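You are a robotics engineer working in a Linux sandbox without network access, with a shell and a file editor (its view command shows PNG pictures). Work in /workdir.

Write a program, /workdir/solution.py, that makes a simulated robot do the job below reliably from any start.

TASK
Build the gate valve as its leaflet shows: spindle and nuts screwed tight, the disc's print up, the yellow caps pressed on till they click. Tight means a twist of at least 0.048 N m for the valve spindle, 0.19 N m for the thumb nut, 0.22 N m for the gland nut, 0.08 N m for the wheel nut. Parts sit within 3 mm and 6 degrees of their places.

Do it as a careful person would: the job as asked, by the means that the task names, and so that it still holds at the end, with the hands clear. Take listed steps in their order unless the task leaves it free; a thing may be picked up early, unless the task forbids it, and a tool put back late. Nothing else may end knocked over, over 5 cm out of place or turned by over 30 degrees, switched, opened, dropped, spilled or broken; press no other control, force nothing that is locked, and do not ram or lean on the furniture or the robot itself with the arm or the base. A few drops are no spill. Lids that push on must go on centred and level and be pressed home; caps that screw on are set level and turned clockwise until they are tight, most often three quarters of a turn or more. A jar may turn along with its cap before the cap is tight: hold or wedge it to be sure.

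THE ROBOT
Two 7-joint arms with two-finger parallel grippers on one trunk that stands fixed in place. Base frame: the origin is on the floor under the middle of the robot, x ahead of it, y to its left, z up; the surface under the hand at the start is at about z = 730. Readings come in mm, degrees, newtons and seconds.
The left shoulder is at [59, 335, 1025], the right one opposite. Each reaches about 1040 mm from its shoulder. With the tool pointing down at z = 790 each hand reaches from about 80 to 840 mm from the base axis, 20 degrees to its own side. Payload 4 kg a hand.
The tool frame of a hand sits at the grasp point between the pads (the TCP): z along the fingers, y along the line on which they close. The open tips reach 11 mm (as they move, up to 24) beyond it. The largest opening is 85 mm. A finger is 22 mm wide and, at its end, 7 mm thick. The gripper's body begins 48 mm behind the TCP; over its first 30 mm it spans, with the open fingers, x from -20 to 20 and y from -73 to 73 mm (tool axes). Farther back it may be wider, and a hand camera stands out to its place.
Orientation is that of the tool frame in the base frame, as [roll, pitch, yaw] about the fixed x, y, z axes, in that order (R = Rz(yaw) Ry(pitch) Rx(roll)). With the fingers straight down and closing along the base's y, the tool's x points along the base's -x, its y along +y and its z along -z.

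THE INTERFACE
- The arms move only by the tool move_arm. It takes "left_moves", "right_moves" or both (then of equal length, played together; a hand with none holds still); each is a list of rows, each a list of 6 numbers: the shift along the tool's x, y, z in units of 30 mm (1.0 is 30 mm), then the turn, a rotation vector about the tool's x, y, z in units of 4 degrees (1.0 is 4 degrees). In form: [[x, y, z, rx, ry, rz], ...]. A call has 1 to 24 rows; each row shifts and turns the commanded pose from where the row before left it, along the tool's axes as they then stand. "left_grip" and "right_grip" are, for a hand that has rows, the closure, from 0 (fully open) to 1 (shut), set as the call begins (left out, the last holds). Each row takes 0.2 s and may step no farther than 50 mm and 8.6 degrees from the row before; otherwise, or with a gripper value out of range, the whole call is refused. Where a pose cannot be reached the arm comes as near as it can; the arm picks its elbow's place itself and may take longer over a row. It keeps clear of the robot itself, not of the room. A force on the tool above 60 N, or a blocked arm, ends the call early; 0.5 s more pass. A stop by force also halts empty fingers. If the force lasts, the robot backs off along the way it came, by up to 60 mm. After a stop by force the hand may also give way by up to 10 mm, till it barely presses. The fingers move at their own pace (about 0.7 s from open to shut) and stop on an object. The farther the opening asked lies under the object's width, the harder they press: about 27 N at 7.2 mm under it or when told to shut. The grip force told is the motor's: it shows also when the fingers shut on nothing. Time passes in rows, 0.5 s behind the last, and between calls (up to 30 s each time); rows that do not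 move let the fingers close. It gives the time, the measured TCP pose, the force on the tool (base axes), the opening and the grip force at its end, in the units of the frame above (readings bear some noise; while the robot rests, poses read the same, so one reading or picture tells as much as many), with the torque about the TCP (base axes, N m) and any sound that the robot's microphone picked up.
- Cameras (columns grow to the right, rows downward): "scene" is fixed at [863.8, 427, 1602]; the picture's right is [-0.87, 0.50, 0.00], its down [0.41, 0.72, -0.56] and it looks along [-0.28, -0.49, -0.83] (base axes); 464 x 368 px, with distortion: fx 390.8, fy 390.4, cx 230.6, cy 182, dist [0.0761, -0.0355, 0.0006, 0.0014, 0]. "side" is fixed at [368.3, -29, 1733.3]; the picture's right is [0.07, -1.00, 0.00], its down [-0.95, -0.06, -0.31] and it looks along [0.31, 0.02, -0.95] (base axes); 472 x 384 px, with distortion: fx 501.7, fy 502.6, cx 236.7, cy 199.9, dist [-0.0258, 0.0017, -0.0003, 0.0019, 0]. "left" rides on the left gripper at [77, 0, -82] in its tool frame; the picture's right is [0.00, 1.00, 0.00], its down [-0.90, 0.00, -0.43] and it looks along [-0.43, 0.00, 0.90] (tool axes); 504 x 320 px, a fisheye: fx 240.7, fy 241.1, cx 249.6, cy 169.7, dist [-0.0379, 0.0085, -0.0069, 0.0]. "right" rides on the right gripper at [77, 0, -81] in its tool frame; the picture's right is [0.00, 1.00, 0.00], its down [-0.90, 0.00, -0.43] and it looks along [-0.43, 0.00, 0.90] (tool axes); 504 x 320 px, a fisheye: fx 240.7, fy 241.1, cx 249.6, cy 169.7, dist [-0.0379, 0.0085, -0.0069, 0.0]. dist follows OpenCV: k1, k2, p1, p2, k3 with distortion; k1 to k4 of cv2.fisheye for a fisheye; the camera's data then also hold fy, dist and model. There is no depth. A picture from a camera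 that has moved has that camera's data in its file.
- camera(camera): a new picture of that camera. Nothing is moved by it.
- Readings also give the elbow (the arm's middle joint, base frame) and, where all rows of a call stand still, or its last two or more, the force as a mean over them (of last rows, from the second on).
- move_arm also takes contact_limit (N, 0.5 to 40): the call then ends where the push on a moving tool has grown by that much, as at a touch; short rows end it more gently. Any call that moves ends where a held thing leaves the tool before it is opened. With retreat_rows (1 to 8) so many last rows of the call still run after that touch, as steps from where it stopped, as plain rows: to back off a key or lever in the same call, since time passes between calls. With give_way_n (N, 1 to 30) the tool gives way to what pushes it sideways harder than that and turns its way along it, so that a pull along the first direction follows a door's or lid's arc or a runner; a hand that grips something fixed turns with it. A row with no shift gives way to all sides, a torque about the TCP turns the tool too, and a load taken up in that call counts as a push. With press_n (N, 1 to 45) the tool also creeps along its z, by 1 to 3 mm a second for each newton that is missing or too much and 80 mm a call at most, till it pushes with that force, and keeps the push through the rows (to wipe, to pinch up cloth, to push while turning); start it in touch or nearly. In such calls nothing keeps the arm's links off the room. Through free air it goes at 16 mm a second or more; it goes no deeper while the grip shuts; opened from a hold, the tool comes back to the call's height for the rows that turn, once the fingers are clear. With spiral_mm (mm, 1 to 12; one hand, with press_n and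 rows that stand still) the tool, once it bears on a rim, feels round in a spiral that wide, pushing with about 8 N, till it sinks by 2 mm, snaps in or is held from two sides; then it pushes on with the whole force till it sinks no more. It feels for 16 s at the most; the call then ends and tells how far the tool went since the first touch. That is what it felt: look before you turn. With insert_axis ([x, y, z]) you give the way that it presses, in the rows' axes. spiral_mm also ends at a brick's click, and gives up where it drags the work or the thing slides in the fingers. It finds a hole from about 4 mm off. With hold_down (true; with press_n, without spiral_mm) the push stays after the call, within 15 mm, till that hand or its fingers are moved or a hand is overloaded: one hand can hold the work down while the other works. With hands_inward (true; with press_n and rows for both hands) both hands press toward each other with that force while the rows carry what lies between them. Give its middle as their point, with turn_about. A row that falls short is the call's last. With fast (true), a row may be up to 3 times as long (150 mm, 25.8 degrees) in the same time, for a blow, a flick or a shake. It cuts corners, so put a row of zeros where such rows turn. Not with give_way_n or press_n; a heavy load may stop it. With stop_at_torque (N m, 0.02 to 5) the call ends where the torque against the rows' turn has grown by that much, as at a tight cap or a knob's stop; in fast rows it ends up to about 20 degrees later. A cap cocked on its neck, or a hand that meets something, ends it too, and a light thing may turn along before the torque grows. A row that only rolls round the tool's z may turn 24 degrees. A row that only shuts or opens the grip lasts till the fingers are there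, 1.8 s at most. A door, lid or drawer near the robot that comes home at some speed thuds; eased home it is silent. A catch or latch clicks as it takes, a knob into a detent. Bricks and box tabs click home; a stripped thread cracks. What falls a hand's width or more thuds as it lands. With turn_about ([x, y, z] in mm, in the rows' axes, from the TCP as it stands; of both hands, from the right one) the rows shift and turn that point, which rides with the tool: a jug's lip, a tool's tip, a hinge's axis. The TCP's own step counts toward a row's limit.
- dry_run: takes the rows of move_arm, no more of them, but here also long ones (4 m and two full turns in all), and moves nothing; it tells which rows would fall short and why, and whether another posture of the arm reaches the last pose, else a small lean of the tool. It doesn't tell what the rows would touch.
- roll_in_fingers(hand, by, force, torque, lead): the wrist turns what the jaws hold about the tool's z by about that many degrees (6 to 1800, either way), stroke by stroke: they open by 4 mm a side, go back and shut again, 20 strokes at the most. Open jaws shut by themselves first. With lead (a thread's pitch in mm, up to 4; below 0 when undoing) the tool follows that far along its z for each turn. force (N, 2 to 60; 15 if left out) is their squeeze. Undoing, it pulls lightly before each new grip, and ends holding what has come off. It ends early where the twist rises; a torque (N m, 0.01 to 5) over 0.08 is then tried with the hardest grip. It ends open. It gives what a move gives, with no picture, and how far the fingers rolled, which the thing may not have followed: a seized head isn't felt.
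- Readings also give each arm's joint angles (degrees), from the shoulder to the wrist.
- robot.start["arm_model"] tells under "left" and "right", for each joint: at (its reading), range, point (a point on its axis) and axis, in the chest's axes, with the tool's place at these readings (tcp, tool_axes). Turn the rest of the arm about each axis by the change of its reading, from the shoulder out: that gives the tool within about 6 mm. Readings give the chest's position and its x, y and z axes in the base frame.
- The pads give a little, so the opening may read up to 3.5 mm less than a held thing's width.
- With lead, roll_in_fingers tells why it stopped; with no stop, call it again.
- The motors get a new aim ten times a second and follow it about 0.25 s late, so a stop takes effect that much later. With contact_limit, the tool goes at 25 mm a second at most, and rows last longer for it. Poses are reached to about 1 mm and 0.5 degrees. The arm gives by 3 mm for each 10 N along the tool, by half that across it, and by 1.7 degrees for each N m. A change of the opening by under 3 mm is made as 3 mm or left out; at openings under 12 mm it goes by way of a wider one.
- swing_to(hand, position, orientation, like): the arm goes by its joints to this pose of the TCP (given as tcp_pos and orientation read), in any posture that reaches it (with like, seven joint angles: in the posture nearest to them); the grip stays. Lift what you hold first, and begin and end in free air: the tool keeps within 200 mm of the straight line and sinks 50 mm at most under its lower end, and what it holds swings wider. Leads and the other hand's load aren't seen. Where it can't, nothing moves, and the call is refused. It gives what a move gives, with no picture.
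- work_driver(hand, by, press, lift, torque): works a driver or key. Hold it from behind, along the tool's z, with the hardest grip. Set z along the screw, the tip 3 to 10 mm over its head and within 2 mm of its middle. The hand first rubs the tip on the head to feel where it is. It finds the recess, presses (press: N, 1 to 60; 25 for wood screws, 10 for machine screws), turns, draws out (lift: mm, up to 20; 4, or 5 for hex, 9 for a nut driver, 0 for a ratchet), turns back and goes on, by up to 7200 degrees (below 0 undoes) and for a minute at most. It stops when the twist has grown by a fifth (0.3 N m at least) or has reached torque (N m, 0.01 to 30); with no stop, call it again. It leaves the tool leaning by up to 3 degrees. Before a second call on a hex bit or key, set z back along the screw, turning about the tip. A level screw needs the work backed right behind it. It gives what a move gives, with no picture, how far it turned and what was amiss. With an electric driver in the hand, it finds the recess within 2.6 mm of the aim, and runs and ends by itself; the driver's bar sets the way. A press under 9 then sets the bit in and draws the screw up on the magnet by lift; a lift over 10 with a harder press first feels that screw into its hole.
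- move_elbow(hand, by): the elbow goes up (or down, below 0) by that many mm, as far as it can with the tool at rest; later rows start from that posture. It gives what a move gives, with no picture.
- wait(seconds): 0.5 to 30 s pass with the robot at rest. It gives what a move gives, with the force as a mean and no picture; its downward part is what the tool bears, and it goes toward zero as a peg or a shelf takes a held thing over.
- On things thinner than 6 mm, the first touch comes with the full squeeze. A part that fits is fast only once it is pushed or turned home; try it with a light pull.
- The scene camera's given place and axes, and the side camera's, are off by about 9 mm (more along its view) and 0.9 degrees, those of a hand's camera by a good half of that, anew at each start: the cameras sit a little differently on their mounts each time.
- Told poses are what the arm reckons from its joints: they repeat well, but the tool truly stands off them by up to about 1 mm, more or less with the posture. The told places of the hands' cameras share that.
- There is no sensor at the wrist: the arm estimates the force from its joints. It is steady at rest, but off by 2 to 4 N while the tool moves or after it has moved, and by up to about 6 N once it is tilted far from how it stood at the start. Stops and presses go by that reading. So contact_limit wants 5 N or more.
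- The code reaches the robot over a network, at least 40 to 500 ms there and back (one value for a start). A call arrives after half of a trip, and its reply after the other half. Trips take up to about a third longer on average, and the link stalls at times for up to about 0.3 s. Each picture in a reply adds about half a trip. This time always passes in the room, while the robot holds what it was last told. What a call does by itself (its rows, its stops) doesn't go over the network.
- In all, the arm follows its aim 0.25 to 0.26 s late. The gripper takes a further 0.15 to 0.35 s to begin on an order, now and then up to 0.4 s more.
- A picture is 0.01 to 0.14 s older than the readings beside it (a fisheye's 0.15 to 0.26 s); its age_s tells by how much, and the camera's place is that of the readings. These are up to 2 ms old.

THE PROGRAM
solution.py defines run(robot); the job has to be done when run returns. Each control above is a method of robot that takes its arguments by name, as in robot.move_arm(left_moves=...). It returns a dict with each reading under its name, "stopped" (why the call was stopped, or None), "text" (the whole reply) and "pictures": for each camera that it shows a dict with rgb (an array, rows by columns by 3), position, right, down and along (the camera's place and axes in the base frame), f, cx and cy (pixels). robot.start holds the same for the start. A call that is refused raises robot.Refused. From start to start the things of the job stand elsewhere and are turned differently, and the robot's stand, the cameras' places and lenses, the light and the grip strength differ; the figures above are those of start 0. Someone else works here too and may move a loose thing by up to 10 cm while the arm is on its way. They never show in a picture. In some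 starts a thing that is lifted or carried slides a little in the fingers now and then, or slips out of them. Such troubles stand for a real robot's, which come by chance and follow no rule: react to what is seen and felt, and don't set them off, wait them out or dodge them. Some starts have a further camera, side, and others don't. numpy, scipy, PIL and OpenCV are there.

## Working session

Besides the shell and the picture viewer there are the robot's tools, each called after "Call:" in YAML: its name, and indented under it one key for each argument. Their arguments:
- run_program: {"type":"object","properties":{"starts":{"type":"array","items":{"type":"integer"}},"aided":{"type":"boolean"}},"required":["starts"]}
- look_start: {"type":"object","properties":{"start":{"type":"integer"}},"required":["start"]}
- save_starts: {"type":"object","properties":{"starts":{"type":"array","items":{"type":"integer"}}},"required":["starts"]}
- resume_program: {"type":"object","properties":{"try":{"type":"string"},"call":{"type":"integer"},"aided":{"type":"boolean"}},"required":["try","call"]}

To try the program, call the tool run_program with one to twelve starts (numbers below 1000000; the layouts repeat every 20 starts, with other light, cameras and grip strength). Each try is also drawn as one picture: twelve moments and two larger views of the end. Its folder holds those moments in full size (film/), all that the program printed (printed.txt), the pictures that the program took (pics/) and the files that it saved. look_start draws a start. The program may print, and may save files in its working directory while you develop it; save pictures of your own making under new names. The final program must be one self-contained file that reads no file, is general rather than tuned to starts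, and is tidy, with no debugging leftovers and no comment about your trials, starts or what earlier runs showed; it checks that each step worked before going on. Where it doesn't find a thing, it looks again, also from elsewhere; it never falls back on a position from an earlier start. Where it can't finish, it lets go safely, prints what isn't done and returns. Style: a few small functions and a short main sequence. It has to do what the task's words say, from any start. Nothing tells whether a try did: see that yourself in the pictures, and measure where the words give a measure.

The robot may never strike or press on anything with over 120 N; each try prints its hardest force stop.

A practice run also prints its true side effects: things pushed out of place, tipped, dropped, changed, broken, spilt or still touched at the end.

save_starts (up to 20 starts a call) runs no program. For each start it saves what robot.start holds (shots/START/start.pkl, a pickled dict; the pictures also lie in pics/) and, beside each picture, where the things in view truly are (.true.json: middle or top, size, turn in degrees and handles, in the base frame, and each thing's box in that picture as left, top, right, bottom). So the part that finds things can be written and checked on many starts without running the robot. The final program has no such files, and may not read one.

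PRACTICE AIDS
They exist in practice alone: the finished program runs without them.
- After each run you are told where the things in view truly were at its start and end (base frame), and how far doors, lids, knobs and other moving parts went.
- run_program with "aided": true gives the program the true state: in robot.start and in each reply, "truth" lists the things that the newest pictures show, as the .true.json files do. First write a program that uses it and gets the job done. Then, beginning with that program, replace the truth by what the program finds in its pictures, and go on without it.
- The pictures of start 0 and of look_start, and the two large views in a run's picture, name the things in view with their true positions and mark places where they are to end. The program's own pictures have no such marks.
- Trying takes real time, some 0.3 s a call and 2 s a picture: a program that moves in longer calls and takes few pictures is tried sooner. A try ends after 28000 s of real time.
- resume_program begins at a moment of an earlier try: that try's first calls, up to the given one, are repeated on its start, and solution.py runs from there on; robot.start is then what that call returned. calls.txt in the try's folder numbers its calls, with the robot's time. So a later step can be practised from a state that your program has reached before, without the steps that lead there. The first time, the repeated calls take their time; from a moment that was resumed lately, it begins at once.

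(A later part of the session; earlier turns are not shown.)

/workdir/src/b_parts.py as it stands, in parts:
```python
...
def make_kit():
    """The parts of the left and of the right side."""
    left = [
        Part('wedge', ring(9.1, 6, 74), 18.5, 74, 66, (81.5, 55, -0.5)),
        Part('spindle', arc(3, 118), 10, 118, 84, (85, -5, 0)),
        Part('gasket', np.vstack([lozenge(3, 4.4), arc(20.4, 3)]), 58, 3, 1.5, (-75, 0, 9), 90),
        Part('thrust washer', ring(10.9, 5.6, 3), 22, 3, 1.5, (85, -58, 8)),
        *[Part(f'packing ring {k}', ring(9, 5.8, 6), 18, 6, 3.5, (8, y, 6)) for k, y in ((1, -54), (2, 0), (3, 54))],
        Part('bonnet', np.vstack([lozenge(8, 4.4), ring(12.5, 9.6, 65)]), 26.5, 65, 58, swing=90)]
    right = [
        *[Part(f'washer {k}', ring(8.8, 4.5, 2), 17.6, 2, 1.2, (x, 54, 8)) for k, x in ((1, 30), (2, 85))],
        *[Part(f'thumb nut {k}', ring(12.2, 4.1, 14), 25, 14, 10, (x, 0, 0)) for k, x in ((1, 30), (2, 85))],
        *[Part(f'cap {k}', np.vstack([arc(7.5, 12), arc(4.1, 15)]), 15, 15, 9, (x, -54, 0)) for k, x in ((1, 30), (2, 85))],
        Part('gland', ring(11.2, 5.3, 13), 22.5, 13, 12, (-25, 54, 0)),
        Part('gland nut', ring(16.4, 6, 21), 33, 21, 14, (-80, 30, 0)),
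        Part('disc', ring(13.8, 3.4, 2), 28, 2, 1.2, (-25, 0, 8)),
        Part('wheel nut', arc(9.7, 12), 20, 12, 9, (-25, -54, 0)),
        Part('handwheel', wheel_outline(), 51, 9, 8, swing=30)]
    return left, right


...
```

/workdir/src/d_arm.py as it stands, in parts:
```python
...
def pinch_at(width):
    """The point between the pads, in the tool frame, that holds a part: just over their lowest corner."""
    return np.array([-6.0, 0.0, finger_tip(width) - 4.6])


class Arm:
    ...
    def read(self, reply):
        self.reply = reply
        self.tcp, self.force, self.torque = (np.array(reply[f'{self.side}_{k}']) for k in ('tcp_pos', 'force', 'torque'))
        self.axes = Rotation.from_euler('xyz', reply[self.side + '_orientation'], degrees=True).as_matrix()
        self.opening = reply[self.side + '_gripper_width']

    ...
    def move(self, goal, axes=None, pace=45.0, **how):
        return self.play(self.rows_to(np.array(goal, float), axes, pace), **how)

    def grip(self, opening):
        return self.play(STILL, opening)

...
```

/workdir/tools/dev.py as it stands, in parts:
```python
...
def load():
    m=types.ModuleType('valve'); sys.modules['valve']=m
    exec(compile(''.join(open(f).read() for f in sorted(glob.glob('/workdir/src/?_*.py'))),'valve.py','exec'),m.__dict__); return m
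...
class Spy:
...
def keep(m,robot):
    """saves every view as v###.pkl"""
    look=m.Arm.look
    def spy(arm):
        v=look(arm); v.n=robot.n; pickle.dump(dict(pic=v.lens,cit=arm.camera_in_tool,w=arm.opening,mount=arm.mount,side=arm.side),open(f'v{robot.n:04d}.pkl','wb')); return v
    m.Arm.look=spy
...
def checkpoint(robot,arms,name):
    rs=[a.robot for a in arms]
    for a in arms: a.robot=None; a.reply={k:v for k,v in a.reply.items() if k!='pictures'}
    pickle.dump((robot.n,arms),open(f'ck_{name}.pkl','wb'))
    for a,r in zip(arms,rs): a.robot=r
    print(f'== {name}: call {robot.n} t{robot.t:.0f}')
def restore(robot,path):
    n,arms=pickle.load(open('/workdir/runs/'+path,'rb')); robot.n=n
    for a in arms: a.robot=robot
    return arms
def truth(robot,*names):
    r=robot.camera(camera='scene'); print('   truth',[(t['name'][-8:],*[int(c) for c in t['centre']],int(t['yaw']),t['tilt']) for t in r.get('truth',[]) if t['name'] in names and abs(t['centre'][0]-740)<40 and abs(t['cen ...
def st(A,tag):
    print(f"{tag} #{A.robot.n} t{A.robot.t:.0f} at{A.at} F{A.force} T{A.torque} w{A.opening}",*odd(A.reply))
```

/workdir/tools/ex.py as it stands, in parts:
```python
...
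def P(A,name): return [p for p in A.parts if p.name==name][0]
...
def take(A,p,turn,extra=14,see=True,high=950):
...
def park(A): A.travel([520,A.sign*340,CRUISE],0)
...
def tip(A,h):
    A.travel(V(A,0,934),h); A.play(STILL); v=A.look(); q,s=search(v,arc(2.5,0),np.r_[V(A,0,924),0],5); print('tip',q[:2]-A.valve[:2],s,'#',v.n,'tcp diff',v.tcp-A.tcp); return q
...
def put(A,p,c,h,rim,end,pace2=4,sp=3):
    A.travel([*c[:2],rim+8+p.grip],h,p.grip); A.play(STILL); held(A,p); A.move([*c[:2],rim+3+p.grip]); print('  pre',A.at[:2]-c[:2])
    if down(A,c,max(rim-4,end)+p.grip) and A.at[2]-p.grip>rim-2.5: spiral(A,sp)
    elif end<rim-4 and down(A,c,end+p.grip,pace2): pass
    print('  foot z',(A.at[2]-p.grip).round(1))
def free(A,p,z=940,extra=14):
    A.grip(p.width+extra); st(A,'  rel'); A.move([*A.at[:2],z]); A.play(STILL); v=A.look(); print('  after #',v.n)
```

```bash
cd /workdir; cat src/e_find.py tools/dev.py tools/ex.py tools/sh.py; cat solution.py
```

```text
# ---------------------------------------------------------------- finding things

def tray_outline(arm):
    flat = [p for p in arm.parts if p.slot and p.height < 30 and (p.pose is not None or arm.tray is None)]
    return np.vstack([TRAY_RIMS[arm.side]] + [placed(p.outline, (*p.slot, 0)) for p in flat])


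def on_tray(arm, part):
    return arm.tray + [*rz(arm.tray[3]) @ part.slot, 0]


def calibrate(arm, views, tray, valve):
    """Fits the camera's error on its mount, the tray and the valve to all views at once. Tells if they agree."""
    rim = tray_outline(arm)

    def poses(x):
        return tray + [x[6], x[7], 0, x[8]], valve + [x[9], x[10], 0, x[11]]

    def scene(x):
        both = np.vstack([placed(outline, pose) for outline, pose in zip((rim, BODY), poses(x))])
        for view in views:
            view.remount(x[:6])
        return [(view, both) for view in views]

    best = adjust(scene, np.r_[arm.mount, np.zeros(6)], (12, 8, 5, 3, 2, 1.5, 1.5))
    if min(view.support(outline, least=40) for view, outline in scene(best)) < 0.5:
        return False
    arm.mount, (arm.tray, arm.valve) = best[:6], poses(best)
    return True


def survey(arm):
    """Finds this side's tray and the valve."""
    side = arm.sign
    for shift in (0, 40, -40):
        middle = (660 + shift, side * 265, TRAY_TOP, 0)
        views = [arm.look_at(middle, 980, shift / 2, 30)]
        tray = search(views[0], tray_outline(arm), middle, 150, 60)[0]
        views += [arm.look_at(tray, 895, side * 55, 25), arm.look_at(tray, 895, -side * 75, 35)]
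        views.append(arm.look_at((740 + shift / 2, -20, TABLE + 40), 895, -side * 80, 45))
        views.append(arm.look_at((740 + shift / 2, -20, TABLE + 40), 895, side * 15, 30))
        valve = search(views[-1], BODY, (740, -20, TABLE, 0), 80, 15)[0]
        if calibrate(arm, views, tray, valve):
            for part in arm.parts:
                part.pose = on_tray(arm, part) if part.slot else None
            return
    raise Trouble(f'the {arm.side} camera did not find its tray and the valve')


"""development harness: loads the sources, logs calls, keeps pictures and checkpoints"""
import sys,pickle,time,glob,os,types
import numpy as np
def load():
    m=types.ModuleType('valve'); sys.modules['valve']=m
    exec(compile(''.join(open(f).read() for f in sorted(glob.glob('/workdir/src/?_*.py'))),'valve.py','exec'),m.__dict__); return m
np.set_printoptions(suppress=True,precision=2,linewidth=170)
def odd(r): return [l[:230] for l in r['text'].split('\n') if l and not l.startswith(('left','right','chest','time','force stops','stops so far'))]
class Spy:
    def __init__(s,robot,n0=0): s.r=robot; s.start=robot.start; s.Refused=robot.Refused; s.n=n0; s.t=robot.start.get('time_s',0); s.log=open('log.txt','w',buffering=1); s.truth=None
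    def __getattr__(s,k):
        if k.startswith('__'): raise AttributeError(k)
        f=getattr(s.r,k)
        def call(**a):
            try: r=f(**a)
            except s.Refused as e: s.n+=1; print(s.n,'REFUSED',k,str(e)[:200]); raise
            s.n+=1; s.t=r.get('time_s',s.t)
            if 'truth' in r: s.truth=r['truth']
            h=a.get('hand') or ('left' if 'left_moves' in a else 'right')
            if k!='camera':
                g=lambda q,n=1:' '.join(f'{v:.{n}f}' for v in r[h+'_'+q])
                opt={q:(round(v,2) if isinstance(v,float) else v) for q,v in a.items() if q not in('left_moves','right_moves','hand','position','orientation','like','insert_axis')}
                print(s.n,f"t{s.t:.1f}",k,h,len(a.get(h+'_moves',[])),opt,'p',g('tcp_pos'),'o',g('orientation'),'F',g('force'),'T',g('torque',2),'w',r[h+'_gripper_width'],'g',r[h+'_gripper_force'],'q',g('joint angles',0),*odd(r),file=s.log)
            else: print(s.n,'camera',a['camera'],file=s.log)
            return r
        return call
def keep(m,robot):
    """saves every view as v###.pkl"""
    look=m.Arm.look
    def spy(arm):
        v=look(arm); v.n=robot.n; pickle.dump(dict(pic=v.lens,cit=arm.camera_in_tool,w=arm.opening,mount=arm.mount,side=arm.side),open(f'v{robot.n:04d}.pkl','wb')); return v
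    m.Arm.look=spy
def view(m,path,mount=None):
    d=pickle.load(open(path,'rb')); return m.View(d['pic'],d['cit'],d['w'],d['mount'] if mount is None else mount)
def overlay(v,outs,s=2,at=None,half=60,mask=False,text=None):
    import cv2
    im=v.rgb.astype(np.uint8).copy()
    if mask: im[v.clear==0]=im[v.clear==0]//2+np.array([0,0,90],np.uint8)
    im=cv2.resize(im,None,fx=s,fy=s,interpolation=cv2.INTER_CUBIC)
    for o in outs:
        for u in v.project(o[:,:3]): cv2.circle(im,(int((u[0]+.5)*s),int((u[1]+.5)*s)),1,(0,255,0),-1)
    if at is not None:
        u=v.project(np.array([at[:3]],float))[0]; im=cv2.getRectSubPix(im,(2*half*s,2*half*s),(float((u[0]+.5)*s),float((u[1]+.5)*s)))
    if text: cv2.putText(im,text,(2,12),0,0.45,(255,0,255),1)
    return im
def save(ims,name='m.png',cols=None):
    from PIL import Image
    cols=cols or len(ims); h=max(i.shape[0] for i in ims); w=max(i.shape[1] for i in ims); W=np.zeros((h*((len(ims)+cols-1)//cols),w*cols,3),np.uint8)
    for k,i in enumerate(ims): W[(k//cols)*h:(k//cols)*h+i.shape[0],(k%cols)*w:(k%cols)*w+i.shape[1]]=i
    Image.fromarray(W).save('/workdir/view/'+name)
def checkpoint(robot,arms,name):
    rs=[a.robot for a in arms]
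    for a in arms: a.robot=None; a.reply={k:v for k,v in a.reply.items() if k!='pictures'}
    pickle.dump((robot.n,arms),open(f'ck_{name}.pkl','wb'))
    for a,r in zip(arms,rs): a.robot=r
    print(f'== {name}: call {robot.n} t{robot.t:.0f}')
def restore(robot,path):
    n,arms=pickle.load(open('/workdir/runs/'+path,'rb')); robot.n=n
    for a in arms: a.robot=robot
    return arms
def truth(robot,*names):
    r=robot.camera(camera='scene'); print('   truth',[(t['name'][-8:],*[int(c) for c in t['centre']],int(t['yaw']),t['tilt']) for t in r.get('truth',[]) if t['name'] in names and abs(t['centre'][0]-740)<40 and abs(t['centre'][1]+20)<90])
def st(A,tag):
    print(f"{tag} #{A.robot.n} t{A.robot.t:.0f} at{A.at} F{A.force} T{A.torque} w{A.opening}",*odd(A.reply))
"""exploration helpers"""
import dev; m=dev.load(); globals().update({k:v for k,v in m.__dict__.items() if not k.startswith('__')})
from dev import st
import pickle
def P(A,name): return [p for p in A.parts if p.name==name][0]
def V(A,y,z,x=0): return A.valve[:3]+rz(A.valve[3])@[x,y,z-730]
def take(A,p,turn,extra=14,see=True,high=950):
    A.point=pinch_at(p.width); hd=turn
    if abs(A.opening-p.width-extra)>3: A.grip(p.width+extra)
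    A.travel(p.pose[:3]+UP*(p.height+16),hd); A.play(STILL); v=A.look()
    if see: q,s=search(v,p.outline,p.pose,6,8 if p.swing else 0); print(p.name,'seen',(q-p.pose),round(s,2),'#',v.n); p.pose=q
    A.move(p.pose[:3]+UP*(p.grip+6),pace=10); A.move(p.pose[:3]+UP*p.grip,pace=3,contact_limit=8); a=A.at; A.grip(0)
    print('  grip err',a-p.pose[:3]-UP*p.grip,'w',A.opening,'F',A.force)
    A.point=(p.pose[:3]+UP*p.grip-A.tcp)@A.axes; A.twist=A.heading-p.pose[3]
    return A.move(A.at+UP*14,pace=4)
def held(A,p,fix=True):
    v=A.look(); at=v.tcp+v.tool_axes@A.point; pose=np.r_[at-UP*p.grip,A.heading-A.twist]
    q,s=search(v,p.outline,pose,4,5 if p.swing else 0); new=(q[:3]+UP*p.grip-v.tcp)@v.tool_axes
    print('  held',p.name,'shift',new-A.point,'y',new[1].round(2),'yaw',(q-pose)[3].round(2),round(s,2),'#',v.n)
    if fix: A.point=new; A.twist-=(q-pose)[3]
    return v
def down(A,xy,z,pace=1,lim=6,tag='down'):
    r=A.move([*xy[:2],z],pace=pace,contact_limit=lim); print(f'  {tag} #{A.robot.n} err',A.at[:2]-xy[:2],'z',A.at[2].round(1),'F',A.force,*dev.odd(A.reply)); return r
def spiral(A,mm=3,n=8,rows=4):
    t=A.robot.t; a=A.at; A.play(STILL*rows,press_n=n,spiral_mm=mm,insert_axis=(-UP@A.aim[1]).tolist()); print(f'  spiral #{A.robot.n} dt{A.robot.t-t:.0f} moved',A.at-a,'z',A.at[2].round(1),'F',A.force,*dev.odd(A.reply))
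def stroke(A,c,h0,h1,lean,wopen,dz=0,w=0,**kw):
    t=A.robot.t; A.play(STILL*5+A.rows_to(c-UP*dz,attitude(h1,lean)),w,**kw); T,F,w1,o,h=A.torque,A.force,A.opening,dev.odd(A.reply),A.heading; e=A.at-c; q=A.reply[A.side+'_joint angles']
    A.grip(wopen); dT=T-A.torque; dF=F-A.force
    A.move(c-UP*dz,attitude(h0,lean))
    print(f'  #{A.robot.n} h{h:.0f} w{w1} dTz {dT[2]:.2f} ax {-dT@attitude(h,lean)[:,2]:.3f} abs {-T@attitude(h,lean)[:,2]:.3f} dF {np.linalg.norm(dF):.0f}',*[x[:90] for x in o])

def park(A): A.travel([520,A.sign*340,CRUISE],0)
def recal(A,run,ns):
    views=[dev.view(m,f'/workdir/runs/{run}/v{n:04d}.pkl',np.zeros(6)) for n in ns]; A.mount=np.zeros(6); t,v=A.tray.copy(),A.valve.copy(); t[2]=748; v[2]=730
    print(calibrate(A,views,t,v),A.mount,A.tray,A.valve)
    for p in A.parts:
        if p.slot: p.pose=on_tray(A,p)
def tip(A,h):
    A.travel(V(A,0,934),h); A.play(STILL); v=A.look(); q,s=search(v,arc(2.5,0),np.r_[V(A,0,924),0],5); print('tip',q[:2]-A.valve[:2],s,'#',v.n,'tcp diff',v.tcp-A.tcp); return q
def stud(A,y,h,z=856):
    A.travel(V(A,y,z),h); A.play(STILL); v=A.look(); q,s=search(v,arc(3,0),np.r_[V(A,y,846),0],3); print('stud',q[:2]-V(A,y,0)[:2],s,'#',v.n,'tcp diff',v.tcp-A.tcp); return q
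def put(A,p,c,h,rim,end,pace2=4,sp=3):
    A.travel([*c[:2],rim+8+p.grip],h,p.grip); A.play(STILL); held(A,p); A.move([*c[:2],rim+3+p.grip]); print('  pre',A.at[:2]-c[:2])
    if down(A,c,max(rim-4,end)+p.grip) and A.at[2]-p.grip>rim-2.5: spiral(A,sp)
    elif end<rim-4 and down(A,c,end+p.grip,pace2): pass
    print('  foot z',(A.at[2]-p.grip).round(1))
def free(A,p,z=940,extra=14):
    A.grip(p.width+extra); st(A,'  rel'); A.move([*A.at[:2],z]); A.play(STILL); v=A.look(); print('  after #',v.n)
# sh.py run scale half x y z cols n...   crops of saved views about a point
import dev,sys,numpy as np,glob; m=dev.load()
run=sys.argv[1]; s=int(sys.argv[2]); half=int(sys.argv[3]); at=np.array(sys.argv[4:7],float); cols=int(sys.argv[7])
fs=[f'/workdir/runs/{run}/v{int(n):04d}.pkl' for n in sys.argv[8:]] or sorted(glob.glob(f'/workdir/runs/{run}/v*.pkl'))
dev.save([dev.overlay(dev.view(m,f),[],s,at if half else None,half,text=f[-8:-4]) for f in fs],'m.png',cols)
import sys; sys.path.insert(0,'/workdir/tools')
from ex import *
def quiet(A,c,h0,h1,wopen,dz,n,lean=38):
    out=[]
    for k in range(n):
        A.play(STILL*5+A.rows_to(c-UP*dz,attitude(h1,lean))+STILL*3,0); out.append(-A.torque@A.axes[:,2]); o=dev.odd(A.reply)
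        if o: print(k,o)
        c=c-UP*dz; A.grip(wopen); A.move(c,attitude(h0,lean))
    print('  ax',np.array(out),'#',A.robot.n,A.robot.t); return c
def run(robot):
    robot=dev.Spy(robot); dev.keep(m,robot)
    arms=L,R=dev.restore(robot,'018_start0/ck_nut2.pkl')
    c=np.r_[R.studs[1][:2],829]; R.move(c,attitude(45)); R.grip(0); F=[]
    for k in range(5): R.move(c+UP*2.5*(k+1),pace=1); F.append((R.force[2].item(),R.at[2].round(1).item()))
    print(F); R.grip(34); print(R.force)
    for k in range(3): R.read(robot.wait(seconds=1)); print(R.torque)
    R.move(c+UP*40)
    p=P(R,'thumb nut 1'); take(R,p,15); put(R,p,R.studs[0],-18,846,826,1); free(R,p,870,10); park(R)
    dev.truth(robot,'thumb nut')
    L.point=pinch_at(25); L.grip(36); L.travel(V(L,54,860),-50); L.play(STILL); v=L.look(); q,s=search(v,p.outline,np.r_[V(L,54,829.5),0],4); print(q,s)
    c=np.r_[q[:2],839.5]; L.move(c+UP*15,attitude(-8)); L.move(c)
    c=quiet(L,c,-8,-93,34,.29,25); dev.truth(robot,'thumb nut'); quiet(L,c,-8,-93,34,0,6); dev.truth(robot,'thumb nut')
    L.move(c+UP*40); park(L); dev.checkpoint(robot,arms,'nuts')
    p=P(R,'cap 2'); take(R,p,15); put(R,p,R.studs[1],45,846,836,1); dev.truth(robot,'stud cap'); dev.checkpoint(robot,arms,'cap0')
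    for k in range(4): R.move(R.at-UP*3,pace=.5); st(R,'push')
    dev.truth(robot,'stud cap')
```

```bash
cd /workdir; ls view runs start0/pics | head -100; cat tools/leaf.py; tail -30 runs/019_start0/printed.txt; cat start0/pics/000_scene.true.json 2>/dev/null | head -c 1500
```

```text
runs:
002_start1
003_start0
004_start0
005_start0
006_start0
007_start0
008_start0
009_start0
010_start0
011_start0
012_start1
012_start10
012_start14
012_start5
012_start7
012_start8
013_start19
013_start3
013_start8
014_start0
015_start0
016_start0
017_start0
018_start0
019_start0

start0/pics:
000_left.json
000_left.png
000_right.json
000_right.png
000_scene.json
000_scene.png
000_side.json
000_side.png

view:
a.png
b.png
leaflet.png
m.png
s0_left.png
s0_right.png
s0_scene.png
s0_side.png
scenes0.png
scenes1.png
import sys; sys.path.insert(0,'/workdir/tools')
from geo import *
from PIL import Image
P=pickle.load(open('runs/004_start0/leaf.pkl','rb'))
W=Image.new('RGB',(504*4,320*4))
for i,p in enumerate(P): W.paste(Image.fromarray(p['rgb'][::-1,::-1]),((i%4)*504,(i//4)*320))
W.save('view/a.png')
thumb nut 1 seen [-0.03 -0.11  0.    0.  ] 0.88 # 433
  grip err [0.57 0.74 0.22] w 24.8 F [-2.2 -2.5 -0.1]
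  held thumb nut 1 shift [-0.23  0.95 -0.18] y 0.44 yaw 0.0 0.92 # 442
  pre [-0.41 -0.08]
  down #444 err [-0.04  0.43] z 851.9 F [-3.  -5.2 -0.6]
  down #445 err [0.29 0.62] z 839.6 F [-2.7 -5.   3.4]
  foot z 829.6
  rel #446 t948 at[738.79  33.91 839.64] F[-1.3 -4.2 -0.6] T[ 0.32 -0.25  0.56] w34.8
  after # 449
   truth [('humb nut', 740, -74, 829, -53, 0), ('humb nut', 740, 34, 836, -144, 0)]
[740.5   34.74 829.5    0.  ] 0.7884615384615384
  ax [-0.17 -0.26 -0.27 -0.22 -0.25 -0.25 -0.2  -0.14 -0.3  -0.13 -0.21 -0.28 -0.27 -0.25 -0.25 -0.26 -0.33 -0.37 -0.28 -0.25 -0.4  -0.34 -0.26 -0.29 -0.18] # 536 1215.5
   truth [('humb nut', 740, -74, 829, -53, 0), ('humb nut', 740, 34, 829, -135, 0)]
  ax [-0.15 -0.13 -0.13 -0.17 -0.09 -0.12] # 555 1272.6
   truth [('humb nut', 740, -74, 829, -53, 0), ('humb nut', 740, 34, 829, -164, 0)]
== nuts: call 560 t1281
cap 2 seen [-0.55 -0.31  0.    0.  ] 1.0 # 566
  grip err [-0.18  0.16 -0.68] w 14.8 F [-2.9 -2.9  0.8]
  held cap 2 shift [0.28 0.41 0.22] y 0.46 yaw 0.0 1.0 # 575
  pre [0.05 0.44]
  down #577 err [ 0.13 -0.08] z 850.4 F [-2.7 -2.2  1.9]
  down #578 err [0.41 0.07] z 848.9 F [-4.6 -3.   6.9]
  foot z 839.9
   truth [('stud cap', 740, -74, 848, -81, 0)]
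== cap0: call 579 t1308
push #580 t1310 at[739.71 -74.67 848.69] F[-5.3 -3.9 10.2] T[ 0.1  -0.06  0.09] w14.8
push #581 t1312 at[739.5  -75.26 847.79] F[-6.6 -4.4 12. ] T[0.14 0.02 0.23] w14.8 heard: snap
push #582 t1314 at[739.55 -75.26 847.6 ] F[-6.  -4.5 12.8] T[0.17 0.01 0.23] w14.8
push #583 t1316 at[739.61 -75.13 847.43] F[-7.4 -5.4 16.2] T[ 0.18 -0.01  0.21] w14.8
   truth [('stud cap', 740, -74, 846, -83, 0)]
```

View /workdir/start0/pics/000_side.png

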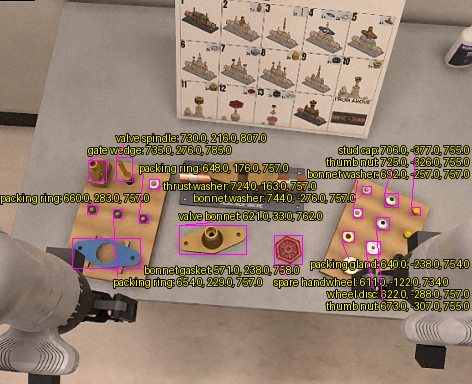

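View /workdir/view/leaflet.png

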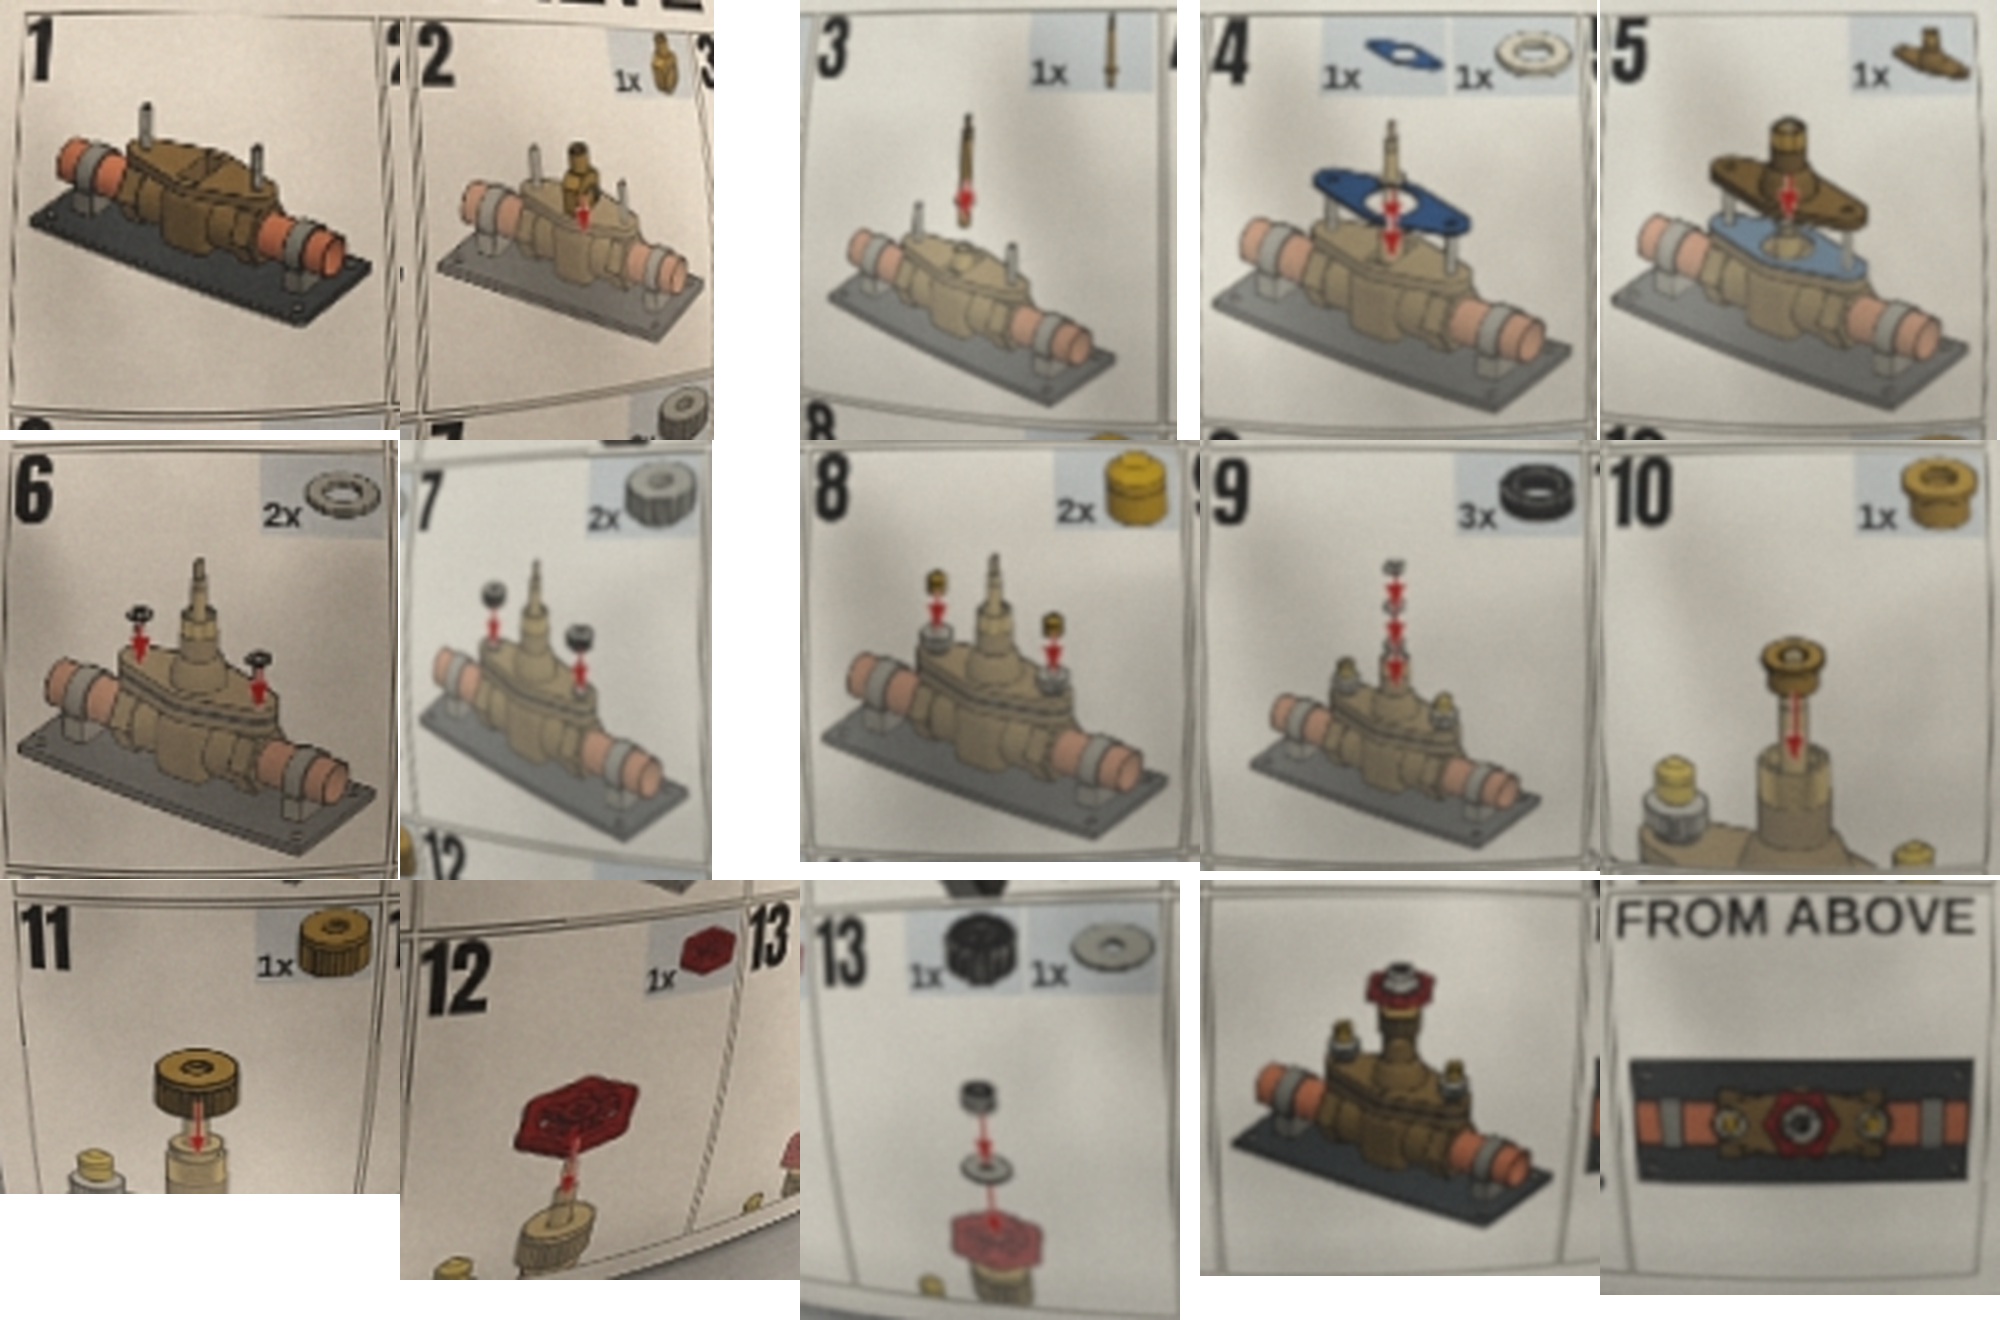

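```bash
cd /workdir; ls shots shots/0 shots/0/pics; python3 -c "
import json
d=json.load(open('shots/0/pics/000_scene.true.json'))
for t in d: print(t)
" | cut -c1-260
```

```text
shots:
0
1
10
11
12
13
14
15
16
17
18
19
2
3
4
5
6
7
8
9

shots/0:
pics
start.pkl

shots/0/pics:
000_left.json
000_left.png
000_left.true.json
000_right.json
000_right.png
000_right.true.json
000_scene.json
000_scene.png
000_scene.true.json
000_side.json
000_side.png
000_side.true.json
time_s
things
```

```bash
cd /workdir; python3 -c "
import json
d=json.load(open('shots/0/pics/000_scene.true.json'))
for t in d['things']: print({k:v for k,v in t.items() if k!='box'})
" | cut -c1-220; tail -5 runs/019_start0/log.txt; tail -3 runs/019_start0/calls.txt; ls runs/019_start0
```

```text
{'name': 'gate wedge', 'centre': [735.0, 276.0, 785.0], 'size': [19.0, 40.0, 74.0], 'yaw': -96.0, 'tilt': 2, 'foot_top_z': [747.0, 823.0]}
{'name': 'thrust washer', 'centre': [724.0, 163.0, 757.0], 'size': [22.0, 22.0, 3.0], 'yaw': -96.0, 'tilt': 0, 'foot_top_z': [756.0, 759.0]}
{'name': 'bonnet gasket', 'centre': [571.0, 238.0, 758.0], 'size': [138.0, 58.0, 3.0], 'yaw': -96.0, 'tilt': 0, 'foot_top_z': [757.0, 760.0]}
{'name': 'valve bonnet', 'centre': [621.0, 33.0, 762.0], 'size': [138.0, 58.0, 65.0], 'yaw': -76.0, 'tilt': 0, 'foot_top_z': [730.0, 795.0]}
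{'name': 'bonnet washer', 'centre': [744.0, -276.0, 757.0], 'size': [18.0, 18.0, 2.0], 'yaw': -110.0, 'tilt': 0, 'foot_top_z': [756.0, 758.0]}
{'name': 'bonnet washer', 'centre': [692.0, -257.0, 757.0], 'size': [18.0, 18.0, 2.0], 'yaw': -110.0, 'tilt': 0, 'foot_top_z': [756.0, 758.0]}
{'name': 'packing ring', 'centre': [660.0, 283.0, 757.0], 'size': [18.0, 18.0, 6.0], 'yaw': -96.0, 'tilt': 0, 'foot_top_z': [754.0, 760.0]}
{'name': 'packing ring', 'centre': [654.0, 229.0, 757.0], 'size': [18.0, 18.0, 6.0], 'yaw': -96.0, 'tilt': 0, 'foot_top_z': [754.0, 760.0]}
{'name': 'packing ring', 'centre': [648.0, 176.0, 757.0], 'size': [18.0, 18.0, 6.0], 'yaw': -96.0, 'tilt': 0, 'foot_top_z': [754.0, 760.0]}
{'name': 'packing gland', 'centre': [640.0, -238.0, 754.0], 'size': [23.0, 23.0, 13.0], 'yaw': -110.0, 'tilt': 0, 'foot_top_z': [748.0, 761.0]}
{'name': 'spare handwheel', 'centre': [611.0, -122.0, 734.0], 'size': [58.0, 52.0, 9.0], 'yaw': -49.0, 'tilt': 0, 'foot_top_z': [730.0, 739.0]}
{'name': 'wheel disc', 'centre': [622.0, -288.0, 757.0], 'size': [28.0, 28.0, 2.0], 'yaw': -110.0, 'tilt': 0, 'foot_top_z': [756.0, 758.0]}
{'name': 'valve spindle', 'centre': [730.0, 216.0, 807.0], 'size': [18.0, 18.0, 118.0], 'yaw': -96.0, 'tilt': 0, 'foot_top_z': [748.0, 866.0]}
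{'name': 'thumb nut', 'centre': [725.0, -326.0, 755.0], 'size': [25.0, 25.0, 14.0], 'yaw': -110.0, 'tilt': 0, 'foot_top_z': [748.0, 762.0]}
{'name': 'stud cap', 'centre': [706.0, -377.0, 755.0], 'size': [15.0, 15.0, 15.0], 'yaw': -110.0, 'tilt': 0, 'foot_top_z': [748.0, 763.0]}
{'name': 'thumb nut', 'centre': [673.0, -307.0, 755.0], 'size': [25.0, 25.0, 14.0], 'yaw': -110.0, 'tilt': 0, 'foot_top_z': [748.0, 762.0]}
580 t1310.2 move_arm right 6 {} p 733.4 -80.2 867.3 o 179.6 -38.4 45.3 F -5.3 -3.9 10.2 T 0.10 -0.06 0.09 w 14.8 g 27.4 q -2 50 -26 82 -4 18 39
581 t1312.2 move_arm right 6 {} p 733.2 -80.8 866.4 o 179.6 -38.4 45.4 F -6.6 -4.4 12.0 T 0.14 0.02 0.23 w 14.8 g 26.8 q -3 50 -26 82 -4 18 40 heard: snap
582 t1313.7 move_arm right 4 {} p 733.2 -80.8 866.2 o 179.5 -38.5 45.4 F -6.0 -4.5 12.8 T 0.17 0.01 0.23 w 14.8 g 27.2 q -3 50 -26 82 -4 18 40
583 t1315.7 move_arm right 6 {} p 733.2 -80.7 866.0 o 179.4 -38.7 45.5 F -7.4 -5.4 16.2 T 0.18 -0.01 0.21 w 14.8 g 27.4 q -3 51 -27 83 -4 17 40
584 camera scene
582 1313.7 s move_arm
583 1315.7 s move_arm
584 1316.0 s camera
calls.txt
ck_cap0.pkl
ck_nuts.pkl
film
film.png
log.txt
pics
printed.txt
solution.py
v0433.pkl
v0442.pkl
v0449.pkl
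v0459.pkl
v0566.pkl
v0575.pkl
```

```bash
cd /workdir; python3 -c "
import json,glob,collections
c=collections.Counter()
for s in range(20):
    seen={}
    for f in glob.glob(f'shots/{s}/pics/*.true.json'):
        for t in json.load(open(f))['things']: seen[(t['name'],tuple(t['centre']))]=t
    for k in seen: c[k[0]]+=1
print(c)
"
cat > solution.py <<'EOF'
import sys; sys.path.insert(0,'/workdir/tools')
from ex import *
def run(robot):
    robot=dev.Spy(robot); dev.keep(m,robot)
    arms=L,R=dev.restore(robot,'019_start0/ck_cap0.pkl'); robot.n=584
    R.read(robot.wait(seconds=.5)); R.aim=R.tcp,R.axes; L.read(R.reply)
    p=P(R,'cap 2'); free(R,p,880); dev.truth(robot,'stud cap')
    p=P(R,'cap 1'); take(R,p,15); put(R,p,R.studs[0],-18,846,836,1)
    for k in range(4):
        R.move(R.at-UP*3,pace=.5); st(R,'push')
        if 'snap' in R.reply['text']: break
    free(R,p,880); dev.truth(robot,'stud cap'); park(R); dev.checkpoint(robot,arms,'caps')
    L.point=pinch_at(18); L.grip(32); c=tip(L,-27); L.spindle=c
    for k in (1,2,3):
        p=P(L,f'packing ring {k}'); take(L,p,-27); put(L,p,c,-27,924,880); free(L,p,940); dev.truth(robot,'packing ring')
    park(L); dev.checkpoint(robot,arms,'rings')
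    R.point=pinch_at(22); R.grip(36); c=tip(R,20); R.spindle=c
    p=P(R,'gland'); take(R,p,15); put(R,p,c,20,924,862); free(R,p,940); dev.truth(robot,'packing gland')
    dev.checkpoint(robot,arms,'gland')
EOF
```

```text
Counter({'packing ring': 60, 'bonnet washer': 40, 'thumb nut': 40, 'gate wedge': 20, 'thrust washer': 20, 'bonnet gasket': 20, 'valve bonnet': 20, 'packing gland': 20, 'spare handwheel': 20, 'wheel disc': 20, 'valve spindle': 20, 'stud cap': 20})
```

Call:
resume_program:
  try: "019_start0"
  call: 584
  aided: true

```text
start 0: the program ran to its end; ended at 1512 s after 136 calls; force stops 0; side effects: none; picture: runs/020_start0/film.png
truly, at the start (base frame, mm): gate wedge middle [735.0, 276.0, 785.0], turned -96.0 degrees; thrust washer middle [724.0, 163.0, 757.0], turned -96.0 degrees; bonnet gasket middle [571.0, 238.0, 758.0], turned -96.0 degrees; valve bonnet middle [621.0, 33.0, 762.0], turned -76.0 degrees; bonnet washer middle [744.0, -276.0, 757.0], turned -110.0 degrees; bonnet washer middle [692.0, -257.0, 757.0], turned -110.0 degrees; packing ring middle [660.0, 283.0, 757.0], turned -96.0 degrees; packing ring middle [654.0, 229.0, 757.0], turned -96.0 degrees; packing ring middle [648.0, 176.0, 757.0], turned -96.0 degrees; packing gland middle [640.0, -238.0, 754.0], turned -110.0 degrees; spare handwheel middle [611.0, -122.0, 734.0], turned -49.0 degrees; wheel disc middle [622.0, -288.0, 757.0], turned -110.0 degrees; valve spindle middle [730.0, 216.0, 807.0], turned -96.0 degrees; thumb nut middle [725.0, -326.0, 755.0], turned -110.0 degrees; stud cap middle [706.0, -377.0, 755.0], turned -110.0 degrees; thumb nut middle [673.0, -307.0, 755.0], turned -110.0 degrees
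truly, at the end (base frame, mm): bonnet gasket middle [739.0, -21.0, 809.0], turned -90.0 degrees; valve bonnet middle [740.0, -19.0, 843.0], turned -90.0 degrees; bonnet washer middle [740.0, 33.0, 821.0], turned -154.0 degrees; packing ring middle [878.0, -44.0, 739.0], turned 126.0 degrees; packing ring middle [802.0, -32.0, 733.0], turned -166.0 degrees; packing ring middle [878.0, 9.0, 739.0], turned 85.0 degrees; packing gland middle [740.0, -19.0, 872.0], turned -111.0 degrees; spare handwheel middle [611.0, -122.0, 734.0], turned -49.0 degrees; wheel disc middle [622.0, -288.0, 757.0], turned -110.0 degrees; valve spindle middle [740.0, -20.0, 865.0], turned -90.0 degrees; thumb nut middle [740.0, -74.0, 829.0], turned -53.0 degrees; stud cap middle [740.0, -74.0, 846.0], turned -84.0 degrees; thumb nut middle [740.0, 34.0, 829.0], turned -164.0 degrees; stud cap middle [740.0, 34.0, 846.0], turned -144.0 degrees; gland nut middle [571.0, -300.0, 758.0], turned -105.0 degrees; wheel nut middle [603.0, -339.0, 754.0], turned -110.0 degrees
0.31] w 17.8 F [0.3 2.7 3.2]
  held packing ring 1 shift [-0.29  0.41 -0.23] y -0.02 yaw 0.0 0.79 # 637
  pre [-0.58 -0.2 ]
  down #639 err [ 0.31 -0.54] z 927.7 F [-1.1  3.6  7.7]
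  down #640 err [ 0.11 -0.54] z 925.5 F [0.6 2.3 3.9] stopped in row 4 (left hand): the force on the tool changed by as much as was asked; the commanded pose now lies on the row's line, as far along as the tool got
  foot z 922.0
  rel #641 t1400 at[747.1  -18.53 926.3 ] F[0.6 2.9 3.4] T[-0.18  0.01 -0.54] w31.4 heard: thud
  after # 644
   truth []
packing ring 2 seen [-0.05  0.35  0.    0.  ] 1.0 # 650
  grip err [-0.03 -0.2   0.19] w 17.8 F [-0.9  1.4  3.4]
  held packing ring 2 shift [-0.43  0.19 -0.33] y 0.04 yaw 0.0 0.79 # 659
  pre [-0.3  0.1]
  down #661 err [0.06 0.05] z 927.6 F [-1.3  0.6  9.2]
  down #662 err [ 0.26 -0.24] z 926.5 F [-0.9  0.5  3.3] stopped in row 4 (left hand): the force on the tool changed by as much as was asked; the commanded pose now lies on the row's line, as far along as the tool got
  foot z 923.0
  rel #663 t1430 at[747.44 -18.54 926.63] F[-1.3  0.6  3.2] T[-0.01 -0.15 -0.22] w31.4 heard: thud
  after # 666
   truth []
packing ring 3 seen [0.   0.31 0.   0.  ] 0.98 # 672
  grip err [ 0.19 -0.06 -0.09] w 17.8 F [-1.3  2.1  4.9]
  held packing ring 3 shift [-0.38  0.06 -0.3 ] y 0.14 yaw 0.0 0.78 # 681
  pre [-0.24 -0.08]
  down #683 err [ 0.24 -0.35] z 927.7 F [-2.9  3.4 10.2]
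  down #684 err [ 0.59 -1.  ] z 917.4 F [0.  0.5 2.3] stopped in row 5 (left hand): the force on the tool changed by as much as was asked; the commanded pose now lies on the row's line, as far along as the tool got
  foot z 913.9
  rel #685 t1461 at[746.86 -18.7  917.61] F[0.  1.5 2. ] T[-0.15 -0.05 -0.3 ] w31.4 heard: thud
  after # 688
   truth []
== rings: call 692 t1471
tip [-1.69  0.34] 0.875 # 698 tcp diff [-0.19 -0.14  0.11]
gland seen [-0.28 -0.41  0.    0.  ] 1.0 # 703
  grip err [-0.27  0.65 -0.36] w 22.9 F [-2.3 -3.8 -0.6]
  held gland shift [ 0.31 -0.13  0.24] y 0.3 yaw 0.0 0.82 # 712
  pre [-0.45  0.57]
  down #714 err [-0.04  0.54] z 931.7 F [-1.5 -5.8  0.3]
  down #715 err [0.78 0.38] z 882.6 F [-0.3 -3.7  2.3] stopped in row 15 (right hand): the force on the tool changed by as much as was asked; the commanded pose now lies on the row's line, as far along as the tool got
  foot z 870.6
  rel #716 t1508 at[737.43 -20.38 882.83] F[-1.2 -3.1  0. ] T[ 0.21 -0.02  0.22] w36.6
  after # 719
   truth [('ng gland', 740, -19, 872, -111, 0)]
== gland: call 720 t1510
```

```bash
cd /workdir; head -32 runs/020_start0/printed.txt; ls runs/020_start0; python3 tools/sh.py 020_start0 5 40 740 -20 924 4 $(ls runs/020_start0 | grep '^v' | sed 's/v//;s/.pkl//' | sed -n '5p;7p;8p;15p;17p;18p')
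```

```text
  rel #586 t1319 at[739.61 -74.73 846.93] F[-2.4 -3.5  0.8] T[ 0.25 -0.06  0.2 ] w28.9
  after # 589
   truth [('stud cap', 740, -74, 846, -84, 0)]
cap 1 seen [-0.63 -0.16  0.    0.  ] 1.0 # 595
  grip err [ 0.35 -0.53  0.15] w 14.8 F [-1.  -3.4  1.3]
  held cap 1 shift [0.26 1.06 0.2 ] y 0.47 yaw 0.0 0.97 # 604
  pre [-0.23  0.48]
  down #606 err [-0.13  0.58] z 851.5 F [-1.9 -3.6  1.7]
  down #607 err [0.54 0.59] z 849.3 F [-3.6 -4.3  4.2]
  foot z 840.3
push #608 t1351 at[739.22  34.01 849.14] F[-4.7 -4.7  7.5] T[ 0.29 -0.47  0.67] w14.8
push #609 t1353 at[738.97  33.67 848.03] F[-8.1 -6.5 10.1] T[ 0.25 -0.36  0.74] w14.8 heard: snap
  rel #610 t1355 at[738.97  33.57 847.93] F[-2.6 -4.6 -1.1] T[ 0.34 -0.43  0.74] w28.9
  after # 613
   truth [('stud cap', 740, -74, 846, -84, 0), ('stud cap', 740, 34, 846, -144, 0)]
== caps: call 617 t1366
tip [6.43 1.21] 0.875 # 623 tcp diff [-0.02 -0.15 -0.12]
packing ring 1 seen [-0.04  0.37  0.    0.  ] 1.0 # 628
  grip err [-0.03 -0.41 -0.31] w 17.8 F [0.3 2.7 3.2]
  held packing ring 1 shift [-0.29  0.41 -0.23] y -0.02 yaw 0.0 0.79 # 637
  pre [-0.58 -0.2 ]
  down #639 err [ 0.31 -0.54] z 927.7 F [-1.1  3.6  7.7]
  down #640 err [ 0.11 -0.54] z 925.5 F [0.6 2.3 3.9] stopped in row 4 (left hand): the force on the tool changed by as much as was asked; the commanded pose now lies on the row's line, as far along as the tool got
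  foot z 922.0
  rel #641 t1400 at[747.1  -18.53 926.3 ] F[0.6 2.9 3.4] T[-0.18  0.01 -0.54] w31.4 heard: thud
  after # 644
   truth []
packing ring 2 seen [-0.05  0.35  0.    0.  ] 1.0 # 650
  grip err [-0.03 -0.2   0.19] w 17.8 F [-0.9  1.4  3.4]
  held packing ring 2 shift [-0.43  0.19 -0.33] y 0.04 yaw 0.0 0.79 # 659
  pre [-0.3  0.1]
  down #661 err [0.06 0.05] z 927.6 F [-1.3  0.6  9.2]
calls.txt
ck_caps.pkl
ck_gland.pkl
ck_rings.pkl
film
film.png
log.txt
pics
printed.txt
solution.py
v0589.pkl
v0595.pkl
v0604.pkl
v0613.pkl
v0623.pkl
v0628.pkl
v0637.pkl
v0644.pkl
v0650.pkl
v0659.pkl
v0666.pkl
v0672.pkl
v0681.pkl
v0688.pkl
v0698.pkl
v0703.pkl
v0712.pkl
v0719.pkl
```

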